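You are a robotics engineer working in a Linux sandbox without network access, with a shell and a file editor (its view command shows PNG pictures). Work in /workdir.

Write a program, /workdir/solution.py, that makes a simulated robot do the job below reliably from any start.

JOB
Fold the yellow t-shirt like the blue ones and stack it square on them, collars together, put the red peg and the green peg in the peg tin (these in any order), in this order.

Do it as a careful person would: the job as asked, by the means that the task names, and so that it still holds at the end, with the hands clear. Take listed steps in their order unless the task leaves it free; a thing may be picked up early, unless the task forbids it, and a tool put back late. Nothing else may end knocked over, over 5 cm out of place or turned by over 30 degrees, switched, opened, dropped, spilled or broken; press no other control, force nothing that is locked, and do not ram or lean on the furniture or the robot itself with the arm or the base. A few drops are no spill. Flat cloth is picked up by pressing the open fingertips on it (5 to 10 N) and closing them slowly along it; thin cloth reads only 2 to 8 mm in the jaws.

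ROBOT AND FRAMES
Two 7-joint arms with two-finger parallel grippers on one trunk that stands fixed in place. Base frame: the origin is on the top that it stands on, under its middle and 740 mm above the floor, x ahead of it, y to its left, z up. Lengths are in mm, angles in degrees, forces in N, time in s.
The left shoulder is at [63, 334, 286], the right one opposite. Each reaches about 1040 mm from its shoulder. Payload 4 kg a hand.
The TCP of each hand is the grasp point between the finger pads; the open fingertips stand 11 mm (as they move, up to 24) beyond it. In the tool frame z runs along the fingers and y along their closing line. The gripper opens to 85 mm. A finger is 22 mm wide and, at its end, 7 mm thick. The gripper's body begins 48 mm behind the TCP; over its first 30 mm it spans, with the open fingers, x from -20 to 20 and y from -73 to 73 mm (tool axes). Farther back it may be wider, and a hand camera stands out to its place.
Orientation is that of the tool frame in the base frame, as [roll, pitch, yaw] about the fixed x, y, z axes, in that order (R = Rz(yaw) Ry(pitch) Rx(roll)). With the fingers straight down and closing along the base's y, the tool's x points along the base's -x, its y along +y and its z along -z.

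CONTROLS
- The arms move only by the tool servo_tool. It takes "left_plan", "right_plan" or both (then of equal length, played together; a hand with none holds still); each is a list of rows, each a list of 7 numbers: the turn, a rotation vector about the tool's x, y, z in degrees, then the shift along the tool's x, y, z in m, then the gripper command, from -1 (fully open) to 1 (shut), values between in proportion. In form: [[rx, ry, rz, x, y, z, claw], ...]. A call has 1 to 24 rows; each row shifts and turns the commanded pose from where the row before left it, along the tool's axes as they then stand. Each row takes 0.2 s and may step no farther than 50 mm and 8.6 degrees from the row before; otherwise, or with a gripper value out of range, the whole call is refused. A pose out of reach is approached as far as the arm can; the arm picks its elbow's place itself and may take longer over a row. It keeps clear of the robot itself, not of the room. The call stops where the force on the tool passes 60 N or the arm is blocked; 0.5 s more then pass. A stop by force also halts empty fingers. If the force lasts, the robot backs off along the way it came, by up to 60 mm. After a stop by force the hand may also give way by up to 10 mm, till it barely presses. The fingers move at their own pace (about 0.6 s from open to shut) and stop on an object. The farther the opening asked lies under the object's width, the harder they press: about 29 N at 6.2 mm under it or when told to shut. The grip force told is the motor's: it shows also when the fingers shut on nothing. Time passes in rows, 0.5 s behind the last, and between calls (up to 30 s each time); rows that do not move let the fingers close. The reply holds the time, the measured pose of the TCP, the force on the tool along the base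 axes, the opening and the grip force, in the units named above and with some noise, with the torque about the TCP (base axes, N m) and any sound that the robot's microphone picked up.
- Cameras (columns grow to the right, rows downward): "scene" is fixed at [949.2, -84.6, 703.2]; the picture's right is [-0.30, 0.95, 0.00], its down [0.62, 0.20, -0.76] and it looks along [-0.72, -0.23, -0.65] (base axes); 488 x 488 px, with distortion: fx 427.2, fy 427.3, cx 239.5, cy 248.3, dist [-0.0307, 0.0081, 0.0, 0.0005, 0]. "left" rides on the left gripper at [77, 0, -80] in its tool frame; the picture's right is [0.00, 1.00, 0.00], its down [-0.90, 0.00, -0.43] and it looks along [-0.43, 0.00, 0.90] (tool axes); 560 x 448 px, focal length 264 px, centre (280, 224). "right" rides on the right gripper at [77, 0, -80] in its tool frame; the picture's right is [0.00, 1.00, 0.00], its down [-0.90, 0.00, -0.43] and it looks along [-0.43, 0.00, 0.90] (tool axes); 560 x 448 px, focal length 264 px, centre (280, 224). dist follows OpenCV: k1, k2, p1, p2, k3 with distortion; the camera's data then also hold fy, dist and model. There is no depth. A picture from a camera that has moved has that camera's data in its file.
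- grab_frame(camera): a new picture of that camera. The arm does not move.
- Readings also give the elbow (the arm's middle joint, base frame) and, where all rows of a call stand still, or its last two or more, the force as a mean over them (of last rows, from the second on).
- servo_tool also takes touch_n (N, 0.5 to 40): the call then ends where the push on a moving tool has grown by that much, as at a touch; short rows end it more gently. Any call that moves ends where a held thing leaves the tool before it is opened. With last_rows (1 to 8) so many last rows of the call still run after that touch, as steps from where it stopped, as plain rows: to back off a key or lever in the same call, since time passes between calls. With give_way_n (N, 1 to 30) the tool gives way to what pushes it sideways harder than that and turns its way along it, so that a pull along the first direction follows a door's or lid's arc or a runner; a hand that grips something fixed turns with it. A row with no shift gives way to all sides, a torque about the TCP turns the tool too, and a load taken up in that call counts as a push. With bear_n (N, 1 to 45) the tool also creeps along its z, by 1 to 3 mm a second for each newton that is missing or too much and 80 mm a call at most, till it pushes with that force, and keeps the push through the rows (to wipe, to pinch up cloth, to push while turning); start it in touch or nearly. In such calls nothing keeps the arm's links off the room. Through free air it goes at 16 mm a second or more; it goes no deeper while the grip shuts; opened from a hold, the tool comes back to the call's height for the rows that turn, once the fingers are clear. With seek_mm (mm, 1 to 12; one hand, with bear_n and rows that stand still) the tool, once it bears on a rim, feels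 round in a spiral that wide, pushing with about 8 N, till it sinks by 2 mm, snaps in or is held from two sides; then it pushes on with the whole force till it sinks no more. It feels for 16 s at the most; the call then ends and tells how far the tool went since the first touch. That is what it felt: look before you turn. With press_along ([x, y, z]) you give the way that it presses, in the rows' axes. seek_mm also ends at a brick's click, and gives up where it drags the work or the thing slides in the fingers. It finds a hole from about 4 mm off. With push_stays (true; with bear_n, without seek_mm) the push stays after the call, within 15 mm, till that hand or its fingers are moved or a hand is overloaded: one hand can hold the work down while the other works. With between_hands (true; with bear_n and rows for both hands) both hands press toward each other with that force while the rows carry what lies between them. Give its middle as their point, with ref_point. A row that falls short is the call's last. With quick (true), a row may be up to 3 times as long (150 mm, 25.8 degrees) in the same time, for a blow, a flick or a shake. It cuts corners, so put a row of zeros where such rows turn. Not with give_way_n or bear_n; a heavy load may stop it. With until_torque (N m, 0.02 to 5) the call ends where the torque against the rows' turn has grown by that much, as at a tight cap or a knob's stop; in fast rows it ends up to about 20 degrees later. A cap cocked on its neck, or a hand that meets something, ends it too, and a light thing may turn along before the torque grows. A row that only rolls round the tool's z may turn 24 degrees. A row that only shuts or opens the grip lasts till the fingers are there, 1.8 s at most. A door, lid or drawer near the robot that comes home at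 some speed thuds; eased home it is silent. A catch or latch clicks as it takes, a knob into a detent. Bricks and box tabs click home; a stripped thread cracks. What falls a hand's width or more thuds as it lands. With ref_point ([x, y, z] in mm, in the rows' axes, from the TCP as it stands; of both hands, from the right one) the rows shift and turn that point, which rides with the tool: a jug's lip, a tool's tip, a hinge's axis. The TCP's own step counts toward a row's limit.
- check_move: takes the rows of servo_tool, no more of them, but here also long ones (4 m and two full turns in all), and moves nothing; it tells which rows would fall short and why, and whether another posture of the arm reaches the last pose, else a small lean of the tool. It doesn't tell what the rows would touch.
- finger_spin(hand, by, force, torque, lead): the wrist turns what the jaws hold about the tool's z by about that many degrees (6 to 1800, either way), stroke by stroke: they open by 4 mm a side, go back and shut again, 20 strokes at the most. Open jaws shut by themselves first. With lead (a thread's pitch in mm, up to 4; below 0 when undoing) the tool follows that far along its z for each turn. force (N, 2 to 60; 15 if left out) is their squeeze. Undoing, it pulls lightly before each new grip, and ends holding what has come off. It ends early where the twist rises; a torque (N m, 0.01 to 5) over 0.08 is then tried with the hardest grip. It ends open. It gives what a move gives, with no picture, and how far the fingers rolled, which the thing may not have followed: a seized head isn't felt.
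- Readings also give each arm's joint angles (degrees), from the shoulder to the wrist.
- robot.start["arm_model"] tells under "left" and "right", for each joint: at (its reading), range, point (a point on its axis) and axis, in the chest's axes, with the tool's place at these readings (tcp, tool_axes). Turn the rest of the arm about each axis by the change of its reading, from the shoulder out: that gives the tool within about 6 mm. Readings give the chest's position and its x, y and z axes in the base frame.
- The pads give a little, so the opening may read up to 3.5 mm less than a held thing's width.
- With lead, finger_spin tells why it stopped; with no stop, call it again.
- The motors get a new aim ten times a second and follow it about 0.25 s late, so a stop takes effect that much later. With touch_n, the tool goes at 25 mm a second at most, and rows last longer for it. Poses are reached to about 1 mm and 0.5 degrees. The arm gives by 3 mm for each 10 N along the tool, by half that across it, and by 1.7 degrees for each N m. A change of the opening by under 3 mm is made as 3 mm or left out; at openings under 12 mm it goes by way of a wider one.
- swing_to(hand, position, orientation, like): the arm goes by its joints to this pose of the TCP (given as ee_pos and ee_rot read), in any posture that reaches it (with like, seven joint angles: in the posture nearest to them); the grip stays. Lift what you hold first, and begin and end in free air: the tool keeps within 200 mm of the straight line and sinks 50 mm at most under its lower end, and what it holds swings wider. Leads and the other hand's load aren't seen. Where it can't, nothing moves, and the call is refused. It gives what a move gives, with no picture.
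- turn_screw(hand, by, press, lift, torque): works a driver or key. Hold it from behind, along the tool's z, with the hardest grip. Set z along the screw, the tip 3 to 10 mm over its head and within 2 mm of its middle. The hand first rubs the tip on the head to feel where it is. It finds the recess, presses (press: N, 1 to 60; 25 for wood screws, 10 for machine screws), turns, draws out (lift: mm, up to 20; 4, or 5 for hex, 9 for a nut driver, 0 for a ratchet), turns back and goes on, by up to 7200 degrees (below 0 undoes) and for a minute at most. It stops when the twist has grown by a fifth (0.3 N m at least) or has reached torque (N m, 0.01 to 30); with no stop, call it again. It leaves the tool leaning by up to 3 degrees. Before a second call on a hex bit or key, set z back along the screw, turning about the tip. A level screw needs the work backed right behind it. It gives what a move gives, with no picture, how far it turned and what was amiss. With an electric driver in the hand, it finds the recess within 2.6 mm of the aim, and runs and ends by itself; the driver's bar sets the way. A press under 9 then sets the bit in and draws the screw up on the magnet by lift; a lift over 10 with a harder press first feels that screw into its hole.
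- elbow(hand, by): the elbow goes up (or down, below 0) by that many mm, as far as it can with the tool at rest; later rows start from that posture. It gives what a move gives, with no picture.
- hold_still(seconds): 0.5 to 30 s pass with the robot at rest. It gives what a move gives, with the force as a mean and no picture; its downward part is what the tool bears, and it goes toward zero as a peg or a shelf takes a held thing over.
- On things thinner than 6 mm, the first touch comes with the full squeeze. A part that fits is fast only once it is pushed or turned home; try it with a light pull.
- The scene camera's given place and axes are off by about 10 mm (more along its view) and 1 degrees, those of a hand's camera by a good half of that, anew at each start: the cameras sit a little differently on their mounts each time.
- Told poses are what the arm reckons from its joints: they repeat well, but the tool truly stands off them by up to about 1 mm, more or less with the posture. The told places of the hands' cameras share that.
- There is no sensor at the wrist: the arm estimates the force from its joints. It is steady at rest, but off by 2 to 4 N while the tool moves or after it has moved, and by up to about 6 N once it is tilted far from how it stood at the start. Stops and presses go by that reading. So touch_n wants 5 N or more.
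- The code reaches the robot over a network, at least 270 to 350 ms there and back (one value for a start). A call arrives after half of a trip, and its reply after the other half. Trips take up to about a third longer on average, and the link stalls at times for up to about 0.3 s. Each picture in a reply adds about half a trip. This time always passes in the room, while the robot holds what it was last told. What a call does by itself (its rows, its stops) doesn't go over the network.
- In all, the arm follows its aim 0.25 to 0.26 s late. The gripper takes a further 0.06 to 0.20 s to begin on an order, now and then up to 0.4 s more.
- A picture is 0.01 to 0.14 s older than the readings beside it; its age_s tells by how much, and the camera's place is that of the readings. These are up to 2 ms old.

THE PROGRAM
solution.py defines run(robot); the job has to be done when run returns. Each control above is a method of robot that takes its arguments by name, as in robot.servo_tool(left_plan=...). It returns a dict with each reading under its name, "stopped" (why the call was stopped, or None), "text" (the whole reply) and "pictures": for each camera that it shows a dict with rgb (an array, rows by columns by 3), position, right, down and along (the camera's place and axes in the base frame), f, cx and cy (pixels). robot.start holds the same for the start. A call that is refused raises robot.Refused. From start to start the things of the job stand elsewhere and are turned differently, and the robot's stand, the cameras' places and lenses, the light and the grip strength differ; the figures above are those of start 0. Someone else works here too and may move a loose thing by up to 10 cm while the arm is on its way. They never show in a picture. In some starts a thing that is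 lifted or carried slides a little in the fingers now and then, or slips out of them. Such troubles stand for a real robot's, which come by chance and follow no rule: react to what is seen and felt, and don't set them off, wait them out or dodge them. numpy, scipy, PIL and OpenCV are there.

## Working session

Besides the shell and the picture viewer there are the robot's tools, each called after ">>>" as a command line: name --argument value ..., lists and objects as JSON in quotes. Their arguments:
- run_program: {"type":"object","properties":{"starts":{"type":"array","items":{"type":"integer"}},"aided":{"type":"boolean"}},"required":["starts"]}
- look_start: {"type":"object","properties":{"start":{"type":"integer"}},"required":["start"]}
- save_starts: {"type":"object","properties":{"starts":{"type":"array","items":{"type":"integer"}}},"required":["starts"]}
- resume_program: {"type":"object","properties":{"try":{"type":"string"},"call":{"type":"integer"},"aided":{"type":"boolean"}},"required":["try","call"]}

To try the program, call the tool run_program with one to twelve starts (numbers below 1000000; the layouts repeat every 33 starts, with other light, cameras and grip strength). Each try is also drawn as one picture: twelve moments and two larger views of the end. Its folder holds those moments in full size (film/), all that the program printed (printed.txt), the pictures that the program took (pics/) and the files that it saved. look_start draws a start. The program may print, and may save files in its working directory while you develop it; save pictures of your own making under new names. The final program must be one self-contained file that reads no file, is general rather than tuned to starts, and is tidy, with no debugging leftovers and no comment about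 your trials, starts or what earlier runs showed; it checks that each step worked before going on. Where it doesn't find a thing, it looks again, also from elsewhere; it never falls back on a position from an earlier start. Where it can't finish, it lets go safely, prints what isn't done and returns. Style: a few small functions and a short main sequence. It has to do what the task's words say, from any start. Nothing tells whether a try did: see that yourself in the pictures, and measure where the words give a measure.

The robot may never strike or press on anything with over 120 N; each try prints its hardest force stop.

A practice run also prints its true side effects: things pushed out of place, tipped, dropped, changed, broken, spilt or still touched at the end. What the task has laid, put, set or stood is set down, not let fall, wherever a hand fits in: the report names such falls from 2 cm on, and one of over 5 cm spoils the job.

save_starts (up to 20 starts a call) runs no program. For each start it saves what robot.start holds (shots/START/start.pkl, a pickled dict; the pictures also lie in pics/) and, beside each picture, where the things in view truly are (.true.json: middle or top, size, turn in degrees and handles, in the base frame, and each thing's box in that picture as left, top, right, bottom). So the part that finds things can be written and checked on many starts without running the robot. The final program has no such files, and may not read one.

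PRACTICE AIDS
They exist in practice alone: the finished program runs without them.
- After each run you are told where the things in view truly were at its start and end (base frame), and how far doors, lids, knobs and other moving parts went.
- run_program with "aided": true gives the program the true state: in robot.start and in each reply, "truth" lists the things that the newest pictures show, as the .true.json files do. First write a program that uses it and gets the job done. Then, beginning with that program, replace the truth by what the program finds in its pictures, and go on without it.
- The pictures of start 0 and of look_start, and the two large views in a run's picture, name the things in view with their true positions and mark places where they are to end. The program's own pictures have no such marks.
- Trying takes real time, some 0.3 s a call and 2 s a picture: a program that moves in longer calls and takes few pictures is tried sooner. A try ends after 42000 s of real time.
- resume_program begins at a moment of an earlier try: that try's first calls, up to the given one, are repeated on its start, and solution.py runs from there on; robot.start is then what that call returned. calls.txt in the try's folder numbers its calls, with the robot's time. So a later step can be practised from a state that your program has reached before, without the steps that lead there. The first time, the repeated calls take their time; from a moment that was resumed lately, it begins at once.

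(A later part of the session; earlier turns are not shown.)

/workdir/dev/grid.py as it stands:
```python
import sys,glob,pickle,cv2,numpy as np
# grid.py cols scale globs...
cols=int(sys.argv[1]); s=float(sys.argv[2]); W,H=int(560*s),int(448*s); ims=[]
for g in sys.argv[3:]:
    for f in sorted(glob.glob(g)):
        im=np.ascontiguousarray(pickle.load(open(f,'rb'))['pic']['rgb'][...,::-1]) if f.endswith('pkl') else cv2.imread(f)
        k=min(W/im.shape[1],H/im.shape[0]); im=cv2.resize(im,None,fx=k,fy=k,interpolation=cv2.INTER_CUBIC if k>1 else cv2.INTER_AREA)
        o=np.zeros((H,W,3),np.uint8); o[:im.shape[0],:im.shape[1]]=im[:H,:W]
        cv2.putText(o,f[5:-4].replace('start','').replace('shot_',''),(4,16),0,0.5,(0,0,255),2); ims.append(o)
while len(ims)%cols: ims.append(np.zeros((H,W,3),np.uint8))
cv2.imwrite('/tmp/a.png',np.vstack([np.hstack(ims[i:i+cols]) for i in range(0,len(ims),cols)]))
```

View /tmp/a.png

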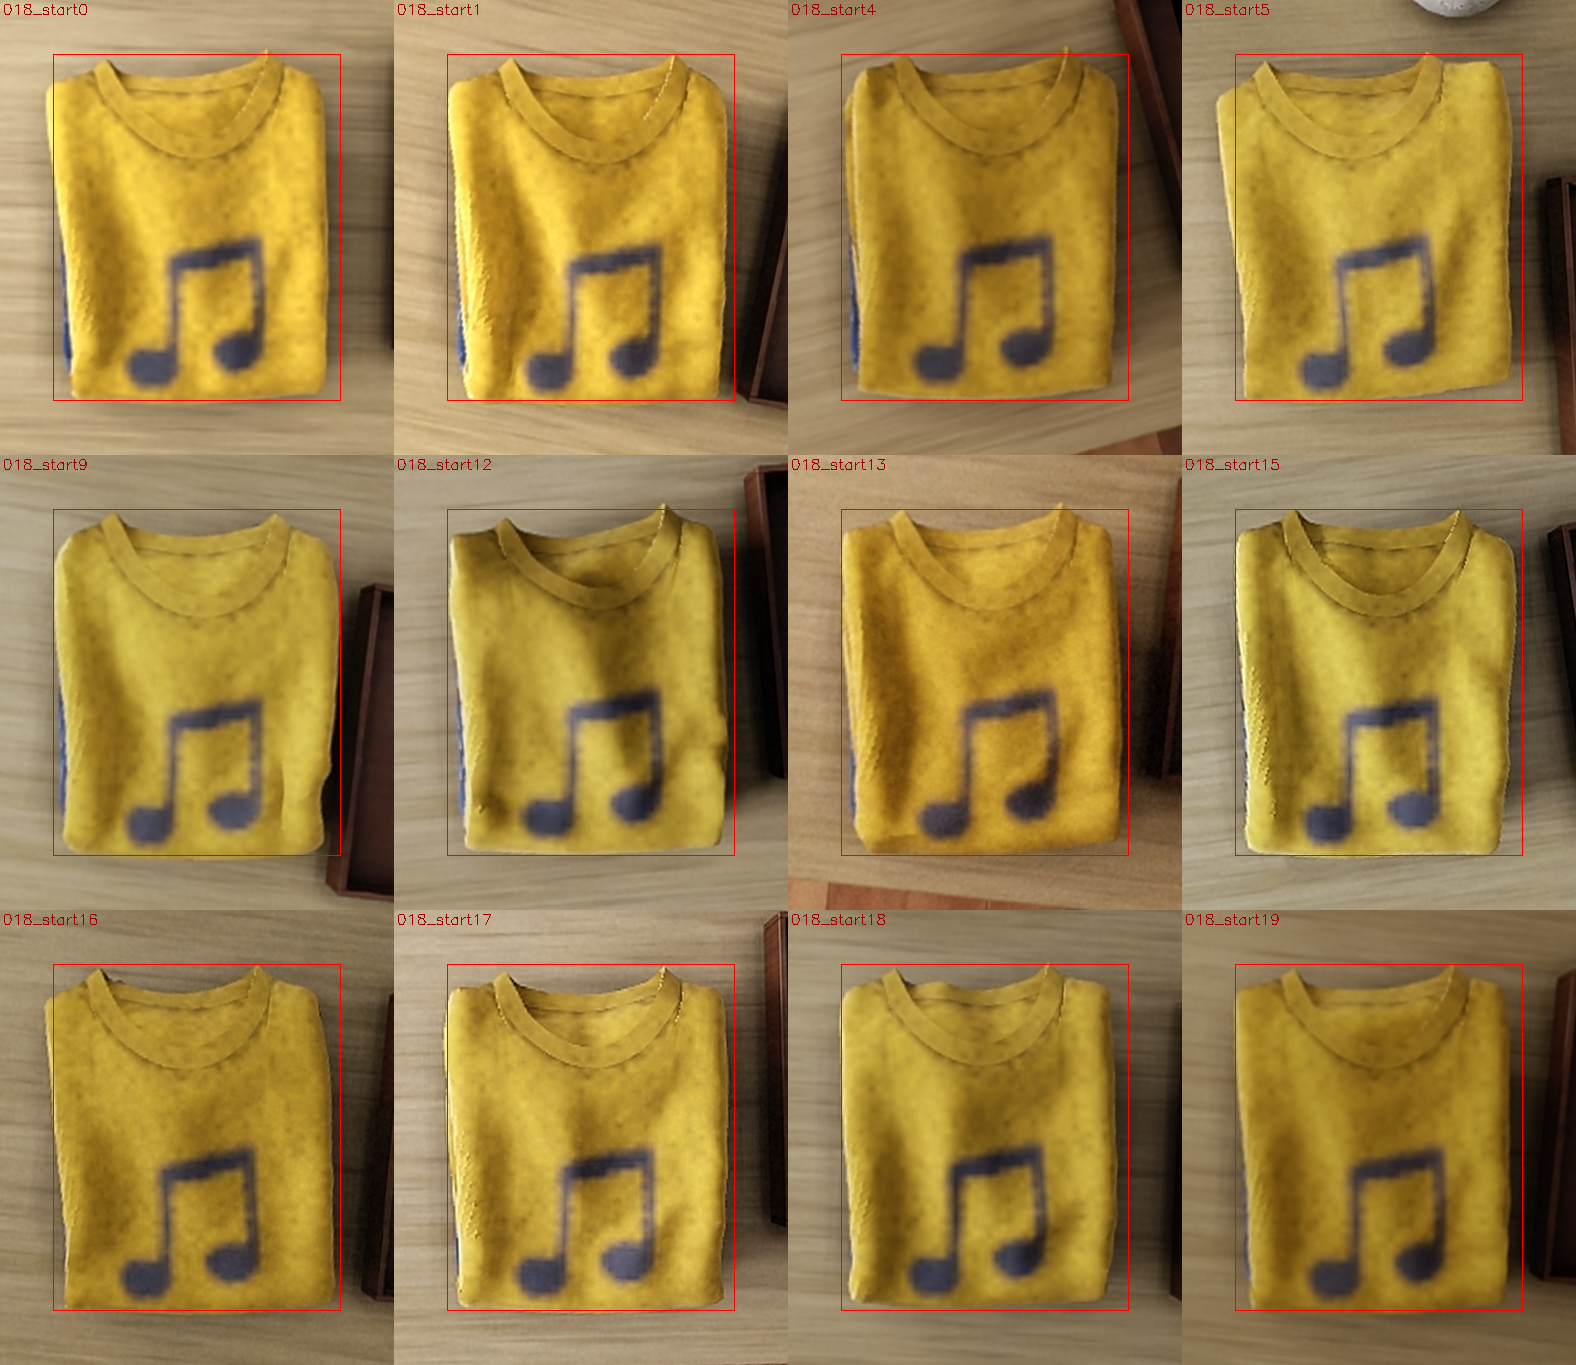

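```bash
cd /workdir; for s in 9 17; do echo == $s;  grep -E "shot|folded|lies_square|is_neat|shirt_lies|pinch|GO|carry| grip" runs/018_start$s/log.txt | cut -c1-130 | sed 's/^[0-9]*\/[0-9]* //' | sed -n '/shot 13/,$p' | grep -v "w50\|w20\|w19\|w49"; done; python3 dev/grid.py 4 0.72 runs/018_start9/shot_1[368]*.pkl runs/018_start17/shot_{13,16,18,21,23}*.pkl
```

```text
== 9
shot 13 right
folded G(F(208.6,251.5,7.4) 226x185)
lies_square True
shot 14 right
shirt_lies_along True
grip  | l [409.3 320.8  46.8  97.4] Fz7.9 w51.2 | r [420.5 236.7  46.7 -82.5] Fz7.3 w51.2
grip  | l [409.3 321.   51.4  97.6] Fz8.2 w7.2 | r [419.7 238.1  51.5 -82.4] Fz8.2 w7.5
pinch True
carry_by_fold True
shot 15 right
folded G(F(209.4,250.4,6.9) 221x185)
shot 16 right
folded G(F(203.6,-79.4,7.8) 217x196)
shot 17 right
shirt_lies_along True
grip  | l [396.  -10.8  10.2  97.5] Fz8.0 w9.5 | r [407.  -93.2   8.8 -82. ] Fz8.8 w8.0
pinch True
carry_by_fold True
shot 18 right
folded G(F(210.0,248.5,5.8) 206x202)
lies_square True
is_neat True
== 17
shot 13 right
folded G(F(282.8,244.5,0.6) 222x183)
lies_square True
shot 14 right
shirt_lies_along True
grip  | l [487.1 289.3  50.5  90.6] Fz8.3 w8.0 | r [487.  207.   50.8 -89.4] Fz8.8 w8.0
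pinch True
carry_by_fold True
shot 15 right
folded G(F(282.7,248.2,-1.3) 221x185)
shot 16 right
folded G(F(200.9,-77.6,4.1) 215x189)
shot 17 right
shirt_lies_along True
grip  | l [394.7 -22.6   9.3  94.1] Fz8.9 w9.2 | r [ 399.6 -105.4    9.1  -86. ] Fz7.2 w9.6
pinch True
carry_by_fold True
shot 18 right
folded G(F(292.7,256.1,-2.6) 195x195)
lies_square False
shot 19 right
shirt_lies_along True
grip  | l [472.2 289.5  51.3  87.5] Fz7.7 w9.2 | r [468.9 207.2  51.2 -92.5] Fz7.7 w8.0
pinch True
carry_by_fold True
shot 20 right
folded G(F(282.7,248.2,-1.3) 221x185)
shot 21 right
folded G(F(197.7,-82.0,8.3) 211x207)
shot 22 right
shirt_lies_along True
grip  | l [382.5 -12.9  10.2  98.3] Fz8.9 w11.6 | r [394.  -95.9  10.2 -81.7] Fz8.0 w7.6
pinch True
carry_by_fold True
shot 23 right
folded G(F(290.3,256.8,-1.6) 213x221)
lies_square True
is_neat False
```

View /tmp/a.png

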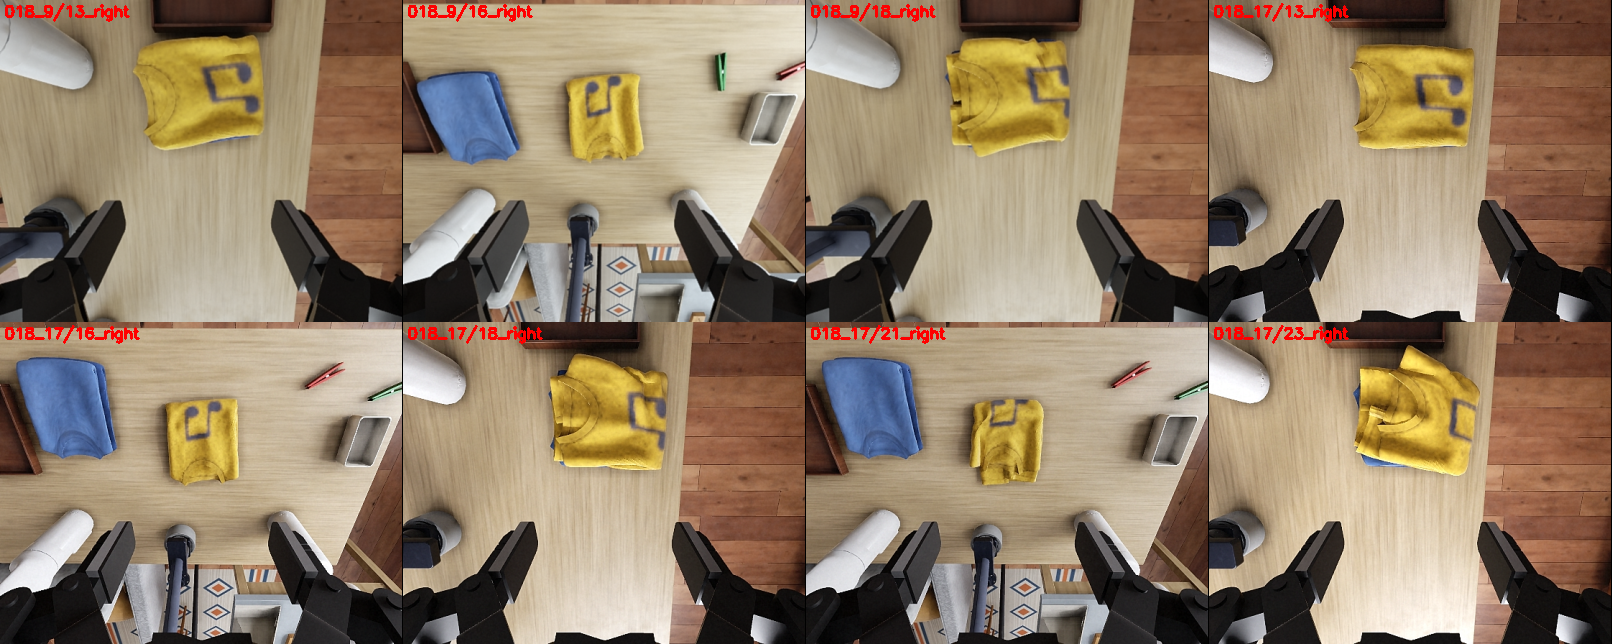

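```bash
cd /workdir; wc -l dev/final.py; cat dev/final.py
```

```text
767 dev/final.py
"""Fold the yellow t-shirt front up, stack it on the blue pile, then put both pegs in the tin.

Lengths are in mm and angles in degrees, in the robot's base frame. All looking is done with the right hand's camera.
"""
from dataclasses import dataclass

import cv2
import numpy as np
from scipy import ndimage
from scipy.optimize import least_squares, minimize
from scipy.spatial.transform import Rotation

HANDS = ("left", "right")
OPEN, SHUT = 85.0, 0.0
TIP = 23.0                                      # from the TCP to the tips of nearly closed fingers
TRIES = 4

CLOTH_Z, PILE_TOP = 3.0, 42.0
NECK_CREASE, HEM_CREASE = 87.0, 89.0            # from the shirt's middle line to each side fold
SKEW = 1.0                                      # of the cross fold, so that the halves hang in line
TILT, HANGING_TILT = 6.0, 14.0                  # of the hands toward each other; more of it keeps the side folds shut
PEG_LENGTH, PEG_HEIGHT = 82.0, 16.0
TIN_LENGTH, TIN_WIDTH, TIN_HEIGHT, TIN_FLOOR = 125.0, 75.0, 40.0, 4.0
PEG_GRIP_Z = 5.0                                # the fingertips' height over a gripped peg's underside
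CARRY_Z = TIN_HEIGHT + PEG_GRIP_Z + 7

# Where a search of the table's right, middle and left part begins.
RIGHT_PART, MIDDLE_PART, LEFT_PART = np.array([[380.0, -430.0], [300.0, -100.0], [330.0, 240.0]])
LEVEL = {"yellow": 0.37, "blue": 0.08, "red": 0.2, "green": 0.14}


class Unfinished(Exception):
    """A step could not be done."""


# ---------------------------------------------------------------- geometry

def unit(angle):
    return np.array([np.cos(np.radians(angle)), np.sin(np.radians(angle))])


def bearing(vector):
    return np.degrees(np.arctan2(vector[1], vector[0]))


def wrap(angle, period=360.0):
    return (angle + period / 2) % period - period / 2


@dataclass
class Frame:
    """A place on the table with its own axes: u along `angle`, v to the left of it."""
    origin: np.ndarray
    angle: float

    @property
    def axes(self):
        return np.array([unit(self.angle), unit(self.angle + 90)])

    def at(self, u, v=0.0):
        return self.origin + np.array([u, v]) @ self.axes

    def local(self, points):
        return (points - self.origin) @ self.axes.T

    def placed(self, points):
        return self.origin + points @ self.axes


def area(points):
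    return cv2.contourArea(points.astype(np.float32))


def resample(points, step):
    """A closed outline as evenly spaced points."""
    closed = np.vstack([points, points[:1]])
    way = np.r_[0, np.cumsum(np.linalg.norm(np.diff(closed, axis=0), axis=1))]
    marks = np.arange(0, way[-1], step)
    return np.c_[np.interp(marks, way, closed[:, 0]), np.interp(marks, way, closed[:, 1])]


def distance_to(outline):
    """A function that tells how far points lie outside (above 0) or inside that outline."""
    corner = outline.min(axis=0) - 60
    mask = np.zeros((np.ptp(outline, axis=0) + 120).astype(int), np.uint8)
    cv2.fillPoly(mask, [np.round((outline - corner)[:, ::-1] * 8).astype(np.int32)], 1, shift=3)
    field = ndimage.gaussian_filter(ndimage.distance_transform_edt(1 - mask) - ndimage.distance_transform_edt(mask), 1.0)
    return lambda points: ndimage.map_coordinates(field, (points - corner).T, order=1, mode="nearest")


def span(points, axis, at, band=6.0):
    """The lowest and highest value of one coordinate where the other is near `at`."""
    off = np.abs(points[:, 1 - axis] - at)
    near = points[off < off.min() + band, axis]
    middle = (near.min() + near.max()) / 2
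    return np.median(near[near <= middle]), np.median(near[near >= middle])


def descend(cost, guess, steps):
    """The nearest minimum of a cost."""
    return minimize(cost, guess, method="Nelder-Mead", options={"initial_simplex": np.vstack([guess, guess + np.diag(steps)])})


# ---------------------------------------------------------------- pictures

class View:
    """A hand camera's picture; `mount` is the turn and shift by which the camera is off its told place."""

    def __init__(self, picture, mount):
        self.picture = picture
        told = np.array([picture["right"], picture["down"], picture["along"]], float).T
        self.axes = told @ Rotation.from_rotvec(mount[:3], degrees=True).as_matrix()
        self.eye = np.array(picture["position"], float) + told @ mount[3:]
        self.focal = picture["f"]
        self.centre = np.array([picture["cx"], picture["cy"]]) - 0.5

    @property
    def rgb(self):
        return cv2.GaussianBlur(self.picture["rgb"].astype(np.float32), (0, 0), 0.6)

    def to_plane(self, pixels, z):
        rays = np.c_[(pixels - self.centre) / self.focal, np.ones(len(pixels))] @ self.axes.T
        return self.eye[:2] + rays[:, :2] * ((z - self.eye[2]) / np.minimum(rays[:, 2:], -1e-3))

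    def to_pixels(self, points, z):
        seen = (np.insert(points, 2, z, axis=-1) - self.eye) @ self.axes
        return seen[..., :2] / np.maximum(seen[..., 2:], 1.0) * self.focal + self.centre

    def sample(self, image, points, z):
        pixels = self.to_pixels(points, z)
        return ndimage.map_coordinates(image, [pixels[..., 1], pixels[..., 0]], order=1, mode="nearest")

    def shows(self, pixels):
        """Which pixels lie inside the picture and clear of the open fingers."""
        across, below = np.moveaxis((pixels - self.centre) / self.focal, -1, 0)
        inside = (np.abs(pixels - self.centre) < self.centre - 3).all(axis=-1)
        return inside & ((below < 0.1) | ((np.abs(across) < 0.26) & (below < 0.55)))

    def strength(self, colour):
        """How strongly each pixel has that colour, whatever its brightness."""
        red, green, blue = channels = np.moveaxis(self.rgb, -1, 0)
        lead = {"yellow": np.minimum(red, green) - blue, "blue": blue - np.maximum(red, green),
                "red": (red - green) - 1.5 * np.abs(green - blue), "green": green - np.maximum(red, blue)}[colour]
        return lead / (channels.max(axis=0) + 8)

    def outlines(self, colour, bridge=0, zoom=3):
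        """The outlines (pixels) of the patches of a colour, largest first; gaps of `bridge` pixels are closed."""
        mask = cv2.resize(self.strength(colour), None, fx=zoom, fy=zoom) > LEVEL[colour]
        mask = cv2.morphologyEx(mask.astype(np.uint8), cv2.MORPH_OPEN, np.ones((3, 3), np.uint8))
        mask = cv2.morphologyEx(mask, cv2.MORPH_CLOSE, cv2.getStructuringElement(cv2.MORPH_ELLIPSE, (bridge * zoom | 1,) * 2))
        found = cv2.findContours(mask, cv2.RETR_EXTERNAL, cv2.CHAIN_APPROX_NONE)[0]
        found = sorted((c for c in found if len(c) > 60), key=cv2.contourArea, reverse=True)
        return [(c[:, 0] + 0.5) / zoom - 0.5 for c in found]


def garment_in(view, colour, z):
    """The outline of the garment of that colour if it is wholly in view, else None."""
    for pixels in view.outlines(colour):
        points = view.to_plane(ndimage.gaussian_filter1d(pixels, 2.0, axis=0, mode="wrap"), z)
        if 20e3 < area(points) < 300e3 and view.shows(pixels).mean() > 0.9 and np.abs(points).max() < 900:
            return resample(points, 2.0)
    return None


def fit_mount(whole, others):
    """The camera's error on its mount that makes other pictures of the flat shirt agree with one of all of it."""
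    told = View(whole, np.zeros(6))
    distance = distance_to(garment_in(told, "yellow", CLOTH_Z))
    edges = [(picture, pixels[told.shows(pixels)][::8])
             for picture in others for pixels in View(picture, np.zeros(6)).outlines("yellow")[:1]]

    def misfit(mount):
        points = np.vstack([View(picture, mount).to_plane(pixels, CLOTH_Z) for picture, pixels in edges])
        as_told = told.to_plane(View(whole, mount).to_pixels(points, CLOTH_Z), CLOTH_Z)
        return np.r_[distance(as_told), mount / [1, 1, 1, 5, 5, 5]]

    return robust_fit(misfit, np.zeros(6), (8.0, 1.5))


def robust_fit(misfit, values, scales):
    """The values with the least misfit, outliers aside, and the misfit that four fifths of the points stay under."""
    for scale in scales:
        fit = least_squares(lambda step: misfit(values + step - 1), np.ones(len(values)),
                            loss="cauchy", f_scale=scale, diff_step=0.02)
        values = values + fit.x - 1
    return values, np.percentile(np.abs(fit.fun), 80)


# ---------------------------------------------------------------- the things in a picture

@dataclass
class Garment:
    """An outline with a frame whose u runs along the middle line, from the collar end."""
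    frame: Frame
    outline: np.ndarray

    @property
    def shape(self):
        return self.frame.local(self.outline)

    @property
    def length(self):
        return np.percentile(self.shape[np.abs(self.shape[:, 1]) < 50, 0], 85)

    @property
    def middle(self):
        return self.frame.at(self.length / 2)


def flat_shirt(outline):
    """Sets the frame on the outline's line of symmetry, at the neck: the end with the sleeves."""
    distance, middle = distance_to(outline), outline.mean(axis=0)

    def on_line(line):
        return Frame(middle + line[1] * unit(line[0] + 90), line[0])

    def lopsided(line):
        mirrored = on_line(line).placed(on_line(line).local(outline[::3]) * [1, -1])
        return np.minimum(np.abs(distance(mirrored)), 20).mean()

    guess = min(([angle, 0.0] for angle in np.arange(-90, 90, 3.0)), key=lopsided)
    frame = on_line(descend(lopsided, np.array(guess), [2, 4]).x)
    shape = frame.local(outline)
    if shape[np.abs(shape[:, 1]).argmax(), 0] > 0:
        frame.angle = wrap(frame.angle + 180)
    return Garment(Frame(frame.at(span(frame.local(outline), 0, 0, 12)[0]), frame.angle), outline)


def follow_shirt(shirt, outline, side, shift):
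    """The shirt with its new outline, placed by laying all but one side of its former outline on it."""
    distance, kept = distance_to(outline), shirt.shape[side * shirt.shape[:, 1] < 50]

    def moved(step):
        return Frame(shirt.frame.origin + step[:2], shirt.frame.angle + step[2])

    step, misfit = min((robust_fit(lambda step: distance(moved(step).placed(kept)), np.r_[guess, 0], (20.0, 3.0))
                        for guess in (shift, outline.mean(axis=0) - shirt.outline.mean(axis=0))), key=lambda fit: fit[1])
    if misfit > 20:
        raise Unfinished("the yellow t-shirt lies rumpled")
    return Garment(moved(step), outline)


def folded(outline, toward=None):
    """Sets the frame between the sides of a folded garment. Its collar end is the hollow one, unless `toward` tells."""
    box = cv2.boxPoints(cv2.minAreaRect(outline.astype(np.float32)))
    frame = Frame(box.mean(axis=0), bearing(max(box[1] - box[0], box[2] - box[1], key=np.linalg.norm)))
    if toward is not None:
        frame.angle = toward + wrap(frame.angle - toward, 90)
    for _ in range(2):
        shape = frame.local(outline)
        stations = np.linspace(shape[:, 0].min() + 35, shape[:, 0].max() - 25, 15)
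        slope, offset = np.polyfit(stations, [np.mean(span(shape, 1, u)) for u in stations], 1)
        frame = Frame(frame.at(0, offset), frame.angle + np.degrees(np.arctan(slope)))
    shape = frame.local(outline)
    hollow = np.abs(np.array(span(shape, 0, 0, 20)) - [shape[:, 0].min(), shape[:, 0].max()])
    if toward is None and hollow[1] > hollow[0]:
        frame.angle += 180
    return Garment(Frame(frame.at(frame.local(outline)[:, 0].min()), wrap(frame.angle)), outline)


def shirt_lies_along(view, outline, z):
    """Whether the yellow shirt's edge, as far as it is in view, still runs along that outline."""
    points = np.mgrid[outline[:, 0].min() - 24:outline[:, 0].max() + 24:4, outline[:, 1].min() - 24:outline[:, 1].max() + 24:4]
    points = points.reshape(2, -1).T
    distance = distance_to(outline)(points)
    near = (np.abs(np.abs(distance) - 17) < 4) & view.shows(view.to_pixels(points, z))
    yellow = np.array([view.sample(view.strength("yellow"), points[near], z + up) > LEVEL["yellow"] for up in (0, 15)])
    return (yellow != (distance[near] < 0)).all(axis=0).sum() <= 0.12 * near.sum()


def peg_in(view, colour):
    """The peg of that colour, u along it and away from the robot, or None."""
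    found = []
    for pixels in view.outlines(colour, bridge=4):
        hull = cv2.convexHull(view.to_plane(pixels, PEG_HEIGHT / 2).astype(np.float32))[:, 0].astype(float)
        if not view.shows(pixels).all() or not 400 < area(hull) < 3500 or np.abs(hull).max() > 680:
            continue
        points = resample(hull, 1.0)
        frame = Frame(points.mean(axis=0), bearing(np.linalg.svd(points - points.mean(axis=0), full_matrices=False)[2][0]))
        shape = frame.local(points)
        frame.origin = frame.at((shape[:, 0].min() + shape[:, 0].max()) / 2)
        back, front = (np.mean(span(frame.local(points), 1, u)) for u in (-22, 22))
        peg = Frame(frame.at(0, (back + front) / 2), wrap(frame.angle + bearing([44, front - back]), 180))
        misfit = abs(np.ptp(shape[:, 0]) - PEG_LENGTH)
        if misfit < 16 and np.ptp(shape[:, 1]) < 40:
            found.append((misfit, peg))
    return min(found, key=lambda candidate: candidate[0])[1] if found else None


def rim_points(grow):
    """Points along the four straight sides of the tin's rim, moved outward by `grow`."""
    half_length, half_width = TIN_LENGTH / 2 - 2 + grow, TIN_WIDTH / 2 - 2 + grow
    along, ones = np.linspace(-1, 1, 24), np.ones(24)
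    return np.array([np.c_[along * (TIN_LENGTH / 2 - 14), side * half_width * ones] for side in (-1, 1)]
                    + [np.c_[side * half_length * ones, along * (TIN_WIDTH / 2 - 14)] for side in (-1, 1)])


def fit_rim(view, guesses, front_only=False):
    """The tin whose bright rim fits best near one of the guesses (x, y, angle), or None."""
    light = np.log(view.rgb[..., 2] + 8)
    used = rim_points(0)[..., 0] > (10 if front_only else -np.inf)

    def contrast(tin):
        inner, rim, outer = (view.sample(light, Frame(tin[:2], tin[2]).placed(rim_points(grow)), TIN_HEIGHT)
                             for grow in (-4.5, 0, 4.5))
        lead = np.tanh((rim - inner) * 3) + np.tanh((rim - outer) * 3)
        return np.array([side[part].mean() for side, part in zip(lead, used) if part.any()])

    tin = min((descend(lambda tin: -contrast(tin).mean(), guess, [2, 2, 2]) for guess in guesses), key=lambda fit: fit.fun).x
    return Frame(tin[:2], tin[2]) if contrast(tin).min() > 0.3 and contrast(tin).mean() > 0.7 else None


def tin_in(view):
    """The tin, u along it and away from the robot, or None."""
    cell = 2.0
    grid = view.to_plane(view.centre[None] - [0, 50], TIN_HEIGHT) + np.moveaxis(np.mgrid[-300:300:cell, -300:300:cell], 0, -1)
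    light = view.sample(np.log(view.rgb[..., 2] + 8), grid, TIN_HEIGHT)
    ridges = np.minimum(cv2.morphologyEx(light, cv2.MORPH_TOPHAT, np.ones((7, 7), np.uint8)), 0.25)
    ridges = cv2.GaussianBlur((ridges * view.shows(view.to_pixels(grid, TIN_HEIGHT))).astype(np.float32), (0, 0), 1.0)
< truncated lines 322-456 >
...ise Unfinished(f"the {name} was not found")


def let_go(rig):
    """Lowers whatever is held until it rests, opens the fingers and raises the hands."""
    holding = [hand for hand in HANDS if rig.holds([hand], 1.5)]
    if holding:
        rig.go({hand: [changed(rig.here(hand), PEG_GRIP_Z)] for hand in holding}, step=10, touch_n=7)
        rig.grip(holding, [30] * 3)
    rig.rise(HANDS, 100)


def get_ready(rig):
    """Brings both arms into their working posture and finds how the right camera sits on its mount."""
    waiting = {"left": LEFT_REST, "right": station(MIDDLE_PART, 400)}
    for hand in HANDS * 2:
        if hand in waiting and rig.swing(hand, waiting[hand]):
            del waiting[hand]
    if waiting:
        raise Unfinished("the arms cannot take up their working posture")
    for _ in range(TRIES):
        middle = see_garment(rig, "yellow", CLOTH_Z, MIDDLE_PART).mean(axis=0)
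        whole = rig.view.picture
        others = [rig.look(pose(middle + shift, z, facing)).picture
                  for shift, z, facing in (((40, -50), 360, -80), ((110, -30), 160, 10), ((40, 0), 360, 90))]
        mount, misfit = fit_mount(whole, others)
        if misfit < 3:
            rig.mount = mount
            return
    raise Unfinished("the views of the yellow t-shirt do not agree")


# ---------------------------------------------------------------- the shirt

def see_garment(rig, colour, z, near):
    """The outline of the garment of that colour, with the left arm out of the way."""
    rig.rise(HANDS, 100)
    rig.go({"left": [LEFT_REST]})
    return search(rig, colour + " t-shirt", lambda view: garment_in(view, colour, z), near, 400)


def pinch(rig, grips, outline, least):
    """Presses both hands' fingertips on the shirt and closes them along it. Tells whether both hold enough of it."""
    z, opening = grips["left"][2], grips["left"][6]
    above = {hand: changed(grip, z + 40, OPEN) for hand, grip in grips.items()}
    if not rig.go({hand: [goal + [20, 0, 80, 0, 0, 0, 0], goal] for hand, goal in above.items()}):
        return False
    if not shirt_lies_along(rig.snap(), outline, z - 6):
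        return False
    rig.go({hand: [changed(grip, z + 40)] * 2 + [grip] for hand, grip in grips.items()})
    for _ in range(TRIES):
        rig.grip(HANDS, [opening] * 6, bear_n=8)
        if min(rig.state[hand + "_contact_force"][2] for hand in HANDS) > 4:
            break
    rig.grip(HANDS, [*np.linspace(opening, 14, 7)[1:], SHUT, SHUT, SHUT], rub=0.2, bear_n=8)
    if rig.holds(HANDS, least):
        return True
    rig.grip(HANDS, [opening] * 3)
    return False


def fold_under(rig, shirt, side, shift):
    """Lifts one side by its fold line until sleeve and side hang, and lays the fold down outward over them.

    That draws the shirt along by `shift`. Tells whether both hands kept hold.
    """
    frame, opening = shirt.frame, 30
    places = {"left": frame.at(28, side * NECK_CREASE), "right": frame.at(shirt.length - 22, side * HEM_CREASE)}
    out = side * frame.axes[1]
    end = shift - opening / 2 * out
    top = end - 182 * out

    def way(*stops):
        return {hand: [pose(place + move, z, frame.angle, gap) for move, z, gap in stops] for hand, place in places.items()}

    if not pinch(rig, {hand: pose(place, 9, frame.angle, opening) for hand, place in places.items()}, shirt.outline, 1.5):
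        return False
    rig.go(way((top / 2 + 10 * out, 123, SHUT), (top, 170, SHUT)), step=25)
    held = rig.holds(HANDS, 1.5)
    end = end if held else 0 * end
    rig.go(way((end, 17, SHUT)), step=25)
    rig.go(way((end, 17, 36), (end, 17, 36), (end + 12 * out, 52, 36), (end + 12 * out, 107, 36)), step=30)
    return held


def tuck_side(rig, shirt, side, neck):
    """Folds one side under, drawing the neck toward that place, until nothing shows beyond the fold line."""
    for _ in range(TRIES):
        along, across = shirt.frame.local(neck)
        shift = np.array([np.clip(along, -20, 20), side * np.clip(side * across, 5, 100)]) @ shirt.frame.axes
        drawn = shift * fold_under(rig, shirt, side, shift)
        shirt = follow_shirt(shirt, see_garment(rig, "yellow", CLOTH_Z, shirt.middle + drawn), side, drawn)
        if (side * shirt.shape[:, 1]).max() < HEM_CREASE + 25:
            return shirt
    raise Unfinished("a side of the yellow t-shirt does not stay folded under")


def fold_sides(rig):
    """Makes a strip of the flat shirt, midway between the arms."""
    shirt = flat_shirt(see_garment(rig, "yellow", CLOTH_Z, MIDDLE_PART))
    if abs(shirt.frame.angle) > 60:
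        raise Unfinished("the yellow t-shirt lies turned too far for both hands")
    shirt = tuck_side(rig, shirt, 1, np.array([97.0, -70.0]))
    return tuck_side(rig, shirt, -1, shirt.frame.origin)


def abreast(frame, stops, spread=43, lean=True):
    """Ways for both hands, side by side across a frame, through stops given as (u, z, opening, tilt).

    Near the robot the hands also lean outward, since upright they would not reach there.
    """
    return {hand: [pose(frame.at(u, spread * side), z, frame.angle + 90 * side, opening,
                        side * lean * np.clip(0.15 * (430 - frame.at(u)[0]), 0, 45), tilt) for u, z, opening, tilt in stops]
            for hand, side in zip(HANDS, (1, -1))}


def lay_down(rig, target, top, hang, end):
    """Lets the hanging ends touch down, draws the fold out to `end`, lets go and pats the fold's corners flat."""
    begin, low = end - hang - 15, top + 14
    touch = np.array([begin, top + hang - 4, SHUT, HANGING_TILT])
    laid = np.array([end, low, SHUT, TILT])
    for stops in ([(begin, PILE_TOP + hang + 15, SHUT, HANGING_TILT)],
                  [touch, [*(0.65 * touch + 0.35 * laid)[:3], HANGING_TILT], laid]):
        if not rig.holds(HANDS, 1.5):
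            raise Unfinished("the yellow t-shirt slipped out of a hand")
        rig.go(abreast(target, stops), step=22)
    if abs(rig.here("left")[2] - low) > 25:
        raise Unfinished("the yellow t-shirt could not be laid down")
    rig.go(abreast(target, [(end + 4, low, 20, TILT), (end + 8, low, 36, TILT), (end + 8, low, 36, TILT),
                            (end + 18, low + 35, 36, TILT), (end + 18, low + 60, 36, TILT)]), step=30)
    if rig.go(abreast(target, [(end + 4, low + 60, 20, 0), (end + 4, top + 12, 20, 0)], spread=66), step=20):
        rig.grip(HANDS, [20] * 6, bear_n=10)
    rig.rise(HANDS, top + 80)


def carry_by_fold(rig, shirt, base, target, top):
    """Lifts the shirt by its cross fold so that it hangs in half, and lays it with the collar half on top.

    `base` is the height that it lies on, `target` the frame for its middle and `top` the height there. The hands hold it
    well inside its sides, so that the tucked-in parts cannot swing out. Tells whether it was lifted.
    """
    opening, is_strip = 50, shirt.length > 330
    length = shirt.length / 2 + 5 if is_strip else shirt.length
    hang = length - opening / 2
    fold = Frame(shirt.frame.at(length if is_strip else length - 18), shirt.frame.angle - SKEW * is_strip)
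    grips = abreast(fold, [(0, base + 12, opening, TILT)], lean=False)
    if not pinch(rig, {hand: way[0] for hand, way in grips.items()}, shirt.outline, 5.5):
        return False
    rig.go(abreast(fold, [(-60, z + hang, SHUT, HANGING_TILT) for z in (base - 10, PILE_TOP + 15)], lean=False), step=25)
    lay_down(rig, target, top, hang, hang - length / 2 + 1)
    return True


def lies_square(shirt, pile, view):
    """Whether the folded shirt is centred on the pile, lined up with it, and hides it."""
    blue = [view.to_plane(pixels, PILE_TOP - 10) for pixels in view.outlines("blue")]
    blue = [points for points in blue if np.linalg.norm(points.mean(axis=0) - pile.middle) < 220]
    showing = max((np.percentile(distance_to(shirt.outline)(points), 90) for points in blue), default=0)
    return (np.linalg.norm(shirt.middle - pile.middle) < 22 and abs(shirt.frame.angle - pile.frame.angle) < 10
            and showing < 25)


def is_neat(shirt, pile):
    """Whether the folded shirt's size and edges are within 25 mm of the pile's."""
    shape = pile.frame.local(shirt.outline)
    low, high = shape.min(axis=0) - pile.shape.min(axis=0), shape.max(axis=0) - pile.shape.max(axis=0)
    return np.abs([low, high, high - low]).max() <= 25


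def stack_shirt(rig, strip):
    """Folds the strip in half onto the pile and tells whether it is neat. If it lies askew, it is taken off and laid anew."""
    table = Frame(strip.middle, strip.frame.angle)
    pile, on_pile = None, False
    for _ in range(2 * TRIES):
        if not on_pile:
            pile = folded(see_garment(rig, "blue", PILE_TOP - 10, LEFT_PART if pile is None else pile.middle))
            if abs(pile.frame.angle) > 60:
                raise Unfinished("the blue pile lies turned too far for both hands")
        stack = Frame(pile.middle, pile.frame.angle)
        source, base, target, top = (stack, PILE_TOP, table, 0) if on_pile else (table, 0, stack, PILE_TOP)
        shirt = folded(see_garment(rig, "yellow", base + (15 if on_pile else 9), source.origin), source.angle)
        if on_pile and lies_square(shirt, pile, rig.view):
            return is_neat(shirt, pile)
        on_pile ^= carry_by_fold(rig, shirt, base, target, top)
    raise Unfinished("the yellow t-shirt does not lie square on the pile")


# ---------------------------------------------------------------- the pegs

RIGHT = ["right"]


def find_tin(rig, near):
    """The tin, seen from close above it."""
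    if near is None:
        near = search(rig, "peg tin", tin_in, RIGHT_PART, 220)
    return search(rig, "peg tin", tin_in, near.origin, 220, [pose(near.at(-10), 125, near.angle)])


def lies_in(tin, peg):
    ends = tin.local(np.array([peg.at(-PEG_LENGTH / 2), peg.at(PEG_LENGTH / 2)]))
    return (np.abs(ends) < [TIN_LENGTH / 2 + 3, TIN_WIDTH / 2]).all()


def make_room(rig, peg, obstacles):
    """Drags the peg by its top away from anything that stands where a finger must go. Tells whether it had to."""
    near = peg.local(obstacles)
    near = near[(np.abs(near) < [15, 28]).all(axis=1)]
    if not len(near):
        return False
    away, facing = -np.sign(near[:, 1].mean()), wrap(peg.angle + 90, 180)
    rig.go({"right": [pose(peg.at(0, 6 * away), z, facing, 3) for z in (80, CARRY_Z)]})
    rig.go({"right": [pose(peg.at(0, 6 * away), PEG_HEIGHT - 4, facing, 3)]}, step=4, touch_n=5)
    rig.go({"right": [pose(peg.at(0, 36 * away), rig.here("right")[2], facing, 3)]}, step=5)
    return True


def pick_peg(rig, colour, peg, tin):
    """Takes the peg by its middle, after a last look from just above it. Tells whether it is held."""
    view = rig.look(pose(peg.origin, 80, peg.angle))
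    peg = peg_in(view, colour)
    if peg is None:
        return False
    obstacles = [tin.placed(rim_points(2).reshape(-1, 2))]
    for other in (peg_in(view, name) for name in {"red", "green"} - {colour}):
        if other is not None:
            obstacles.append([other.at(u) for u in np.linspace(-PEG_LENGTH / 2, PEG_LENGTH / 2, 12)])
    if make_room(rig, peg, np.vstack(obstacles)):
        return False
    grip = pose(peg.origin, PEG_GRIP_Z, peg.angle, 30)
    rig.go({"right": [changed(grip, CARRY_Z)] * 2})
    if rig.go({"right": [grip]}, step=8, touch_n=8):
        rig.grip(RIGHT, [SHUT] * 2)
        if not rig.holds(RIGHT, 6, 26):
            rig.grip(RIGHT, [36] * 2)
    rig.rise(RIGHT, CARRY_Z)
    return rig.holds(RIGHT, 6)


def held_ahead(rig, colour):
    """How far the held peg's middle is ahead of the fingers, judged by its end in the newest picture."""
    hand = rig.here("right")
    pixels = np.vstack([np.empty((0, 2)), *rig.view.outlines(colour)])
    points = Frame(hand[:2], hand[3]).local(rig.view.to_plane(pixels, hand[2] + PEG_HEIGHT - PEG_GRIP_Z))
    points = points[(np.abs(points) < [PEG_LENGTH, 12]).all(axis=1)]
    return points[:, 0].max(initial=0) - PEG_LENGTH / 2


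def lower_into_tin(rig, tin, ahead, side):
    """Lowers the held peg into one half of the tin until it rests, and lets go unless it met the rim."""
    spot = pose(tin.at(-ahead, 8 * side), TIN_FLOOR + PEG_GRIP_Z, tin.angle, SHUT)
    rig.go({"right": [changed(spot, CARRY_Z)]})
    rig.go({"right": [spot]}, step=4, touch_n=6)
    if rig.here("right")[2] < spot[2] + PEG_HEIGHT + 3:
        rig.go({"right": [changed(rig.here("right"), rig.here("right")[2] + 1, rig.state["right_width"] + 8)] * 3})
    rig.rise(RIGHT, CARRY_Z)


def take_to_tin(rig, colour, tin, side):
    """Carries the held peg low to the tin and sets it in. If that cannot be done, it is set back where it was."""
    source = rig.here("right")
    rig.go({"right": [pose(tin.origin, CARRY_Z, tin.angle, SHUT)]}, step=30)
    seen = fit_rim(rig.snap(), [np.r_[tin.origin, tin.angle]], front_only=True)
    ahead = held_ahead(rig, colour)
    if rig.holds(RIGHT, 6) and seen is not None and abs(ahead) < 24:
        lower_into_tin(rig, seen, ahead, side)
    if rig.holds(RIGHT, 6):
        rig.go({"right": [source]}, step=30)
        let_go(rig)


def push_aside(rig, tin, peg, side):
    """Pushes the peg that lies in the tin to the wall on that side, which leaves room for the next one."""
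    u, v = tin.local(peg.origin)
    if -12 < side * v < 18:
        start = pose(tin.at(u, side * max(side * v - 22, -16)), TIN_FLOOR + 4, tin.angle, SHUT)
        rig.go({"right": [changed(start, CARRY_Z)] * 2})
        if rig.go({"right": [start]}, step=4, touch_n=6):
            rig.go({"right": [pose(tin.at(u, 0), start[2], tin.angle, SHUT)]}, step=3, touch_n=6)
        rig.rise(RIGHT, CARRY_Z)


def put_peg_in_tin(rig, colour, side, tin):
    """Gives the tin and the peg once the peg is seen lying in it."""
    for tries_left in range(2 * TRIES, -1, -1):
        tin = find_tin(rig, tin)
        peg = peg_in(rig.view, colour) or search(rig, colour + " peg", lambda view: peg_in(view, colour), tin.at(80), 220)
        if lies_in(tin, peg):
            return tin, peg
        if tries_left and pick_peg(rig, colour, peg, tin):
            take_to_tin(rig, colour, tin, side)
    raise Unfinished(f"the {colour} peg could not be put in the tin")


# ---------------------------------------------------------------- the job

def run(robot):
    rig = Rig(robot)
    to_do = {"shirt": "the yellow t-shirt folded neatly on the pile", "red": "the red peg in the tin",
             "green": "the green peg in the tin"}
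    try:
        get_ready(rig)
        if stack_shirt(rig, fold_sides(rig)):
            del to_do["shirt"]
        tin, peg = put_peg_in_tin(rig, "red", -1, None)
        push_aside(rig, tin, peg, -1)
        tin, _ = put_peg_in_tin(rig, "green", 1, tin)
        del to_do["green"]
        put_peg_in_tin(rig, "red", -1, tin)
        del to_do["red"]
    except (Unfinished, robot.Refused) as trouble:
        let_go(rig)
        print(f"Stopped: {trouble}.")
    print("Not done: " + "; ".join(to_do.values()) + "." if to_do else "Done.")
```

```bash
cd /workdir; cat dev/hooks.py; cat dev/b.sh; cat dev/tops.py; cat dev/var.py; ls; ls dev
```

```text
# ---- development hooks
import pickle, time, traceback, functools
np.set_printoptions(precision=1, suppress=True, linewidth=250)
_LOG = open("log.txt", "a")
_T0 = time.time()
_RIG = []
P = {}
def _fmt(x):
    if isinstance(x, Garment): return f"G({_fmt(x.frame)} {x.length:.0f}x{np.ptp(x.shape[:,1]):.0f})"
    if isinstance(x, Frame): return f"F({x.origin[0]:.1f},{x.origin[1]:.1f},{x.angle:.1f})"
    if isinstance(x, float): return "%.2f" % x
    if isinstance(x, tuple): return "(" + " ".join(map(_fmt, x)) + ")"
    return str(x)
def note(*a):
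    t = _RIG[0].state["time"] if _RIG else 0
    print("%.0f/%.0f" % (t, time.time() - _T0), *map(_fmt, a), file=_LOG, flush=True)
def hands(rig):
    return " ".join(f"| {h[0]} {rig.here(h)[:4]} Fz{rig.state[h+'_contact_force'][2]} w{rig.state[h+'_width']}" for h in HANDS)
_n = [0]
def _grab(self, cam):
    r = self.robot.grab_frame(camera=cam); _n[0] += 1
    pickle.dump({"pic": r["pictures"][cam], "truth": r.get("truth"), "mount": self.mount}, open(f"shot_{_n[0]:02d}_{cam}.pkl", "wb"))
    note("shot", _n[0], cam)
    return r["pictures"][cam]
def _snap(self):
    self.view = View(_grab(self, "right"), self.mount); return self.view
Rig.snap = _snap
_go = Rig.go
def _go2(self, ways, *a, **k):
    ok = _go(self, ways, *a, **k)
    extra = [l[-110:] for l in self.state["text"].split("\n") if "out of reach" in l or "sound" in l or "heard" in l or "short by" in l]
    if not ok or extra:
        note("GO", ok, str(self.state["stopped"])[:90], extra, {h: (self.here(h) - w[-1])[:6] for h, w in ways.items()})
    if any(self.opening[h] == SHUT for h in ways): note("held", hands(self))
    return ok
Rig.go = _go2
_grip = Rig.grip
def _grip2(self, *a, **k):
    _grip(self, *a, **k); note("grip", self.state["stopped"] or "", hands(self))
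Rig.grip = _grip2
_init = Rig.__init__
def _init2(self, robot):
    _init(self, robot); _RIG.append(self)
Rig.__init__ = _init2
def _log(name):
    f = globals()[name]
    def g(*a, **k):
        r = f(*a, **k); note(name, *[x for x in a if isinstance(x, str)], r); return r
    globals()[name] = g
for _name in "fit_mount flat_shirt follow_shirt folded shirt_lies_along peg_in fit_rim pinch fold_under carry_by_fold lies_square is_neat make_room pick_peg held_ahead".split(): _log(_name)
#!/bin/bash
# b.sh [extra.py] : final + hooks + extra -> solution.py
cd /workdir/dev
cat final.py hooks.py $1 > ../solution.py
python3 -m py_compile ../solution.py && echo built
import sys,glob,pickle,cv2,numpy as np,re
exec(open('/workdir/dev/final.py').read())
def ortho(f,z,c,half,s,ang=0):
    d=pickle.load(open(f,'rb')); v=View(d['pic'],d['mount'])
    a=np.arange(-half[0],half[0],s); b=np.arange(-half[1],half[1],s)
    g=c+np.stack(np.meshgrid(a,b,indexing='ij'),-1)@Frame(0,ang).axes
    px=v.to_pixels(g,z).astype('f4')
    return cv2.remap(np.ascontiguousarray(d['pic']['rgb'][...,::-1]),px[...,0],px[...,1],cv2.INTER_CUBIC), d, v
if __name__=='__main__':
    runs=list(map(int,sys.argv[1].split(","))); ims=[]; S=0.66
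    for d in [d for r in runs for d in sorted(glob.glob(f"/workdir/runs/{r:03d}_*"),key=lambda d:int(d.split("start")[1]))]:
        log=open(d+'/log.txt').read()
        ts=re.findall(r'shot (\d+) right\n(?:\S+ folded .*\n)+\S+ lies_square',log)
        if not ts: print(d,'no top'); continue
        f=d+"/shot_%02d_right.pkl"%int(ts[int(sys.argv[2]) if len(sys.argv)>2 else 0]); D=pickle.load(open(f,'rb'))
        if D['truth']:
            b=max([t for t in D['truth'] if 'blue' in t['name']],key=lambda t:t['centre'][2]); F=Frame(np.array(b['centre'][:2]),b['yaw']-90)
            y=[t for t in D['truth'] if 'yellow' in t['name']][0]
        else:
            m=[m for m in re.findall(r'folded G\(F\((.*?),(.*?),(.*?)\) (\d+)x',log) if float(m[1])>150][-2]
            F=Frame(np.array([float(m[0]),float(m[1])]),float(m[2])); F=Frame(F.at(float(m[3])/2),F.angle); y=None
        im,_,v=ortho(f,55,F.origin,(150,130),S,F.angle)
        o=F.local(garment_in(v,'yellow',55))
        print(d.split('/')[-1],'u %.0f..%.0f v %.0f..%.0f'%(o[:,0].min(),o[:,0].max(),o[:,1].min(),o[:,1].max()), 'size %.0f x %.0f'%tuple(np.ptp(o,axis=0)), 'fill %.3f'%(area(cv2.convexHull(o.astype('f4'))[:,0])/np.prod(cv2.minAreaRect(o.astype('f4'))[1])),
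              'w@',[int(np.ptp(span(o,1,u))) for u in (-85,-50,0,50,90)], '' if y is None else ('top %.0f'%y['top_z'], 'neck',F.local(np.array(y['neck'][:2])).round().tolist(),'corners',F.local(np.array(y['corners'])[:,:2]).round().astype(int).tolist()))
        h,w=im.shape[:2]
        cv2.rectangle(im,(int(w/2-94.5/S),int(h/2-114.5/S)),(int(w/2+94.5/S),int(h/2+114.5/S)),(0,0,255),1)
        cv2.putText(im,d.split('/')[-1],(2,14),0,0.5,(0,0,160),1); ims.append(im)
    while len(ims)%4: ims.append(ims[0]*0)
    cv2.imwrite('/tmp/a.png',np.vstack([np.hstack(ims[i:i+4]) for i in range(0,len(ims),4)]))
import pickle,sys,json
def keys(variants):
    return {str(round(pickle.load(open(f'/workdir/shots/{s}/start.pkl','rb'))['left_ee_pos'][0]))+','+str(round(pickle.load(open(f'/workdir/shots/{s}/start.pkl','rb'))['right_ee_pos'][0])):v for s,v in variants.items()}
def write(variants,name,body):
    open(f'/workdir/dev/{name}','w').write(f'''
VARIANTS = {keys(variants)!r}
def run(robot):
    P.update(VARIANTS.get("%d,%d" % (round(robot.start["left_ee_pos"][0]), round(robot.start["right_ee_pos"][0])), {{}}))
    rig = Rig(robot); note(P)
    try:
{body}
    except Exception:
        print(traceback.format_exc()[-600:])
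''')
__pycache__
dev
pics
runs
shots
solution.py
start0
b.sh
e1.py
e10.py
e11.py
e2.py
e3.py
e4.py
e5.py
e6.py
e7.py
e8.py
e9.py
final.py
grid.py
hooks.py
lib.py
mk.sh
mounts007.pkl
old
ortho.py
p_const.py
p_head.py
p_move.py
p_pegs.py
p_see.py
p_see2.py
p_shirt.py
p_start.py
pegs_only.py
r1.py
r2t.py
rb.sh
rx.py
sheet.py
strips.py
t1.py
t2.py
t3.py
tops.py
var.py
w.py
```

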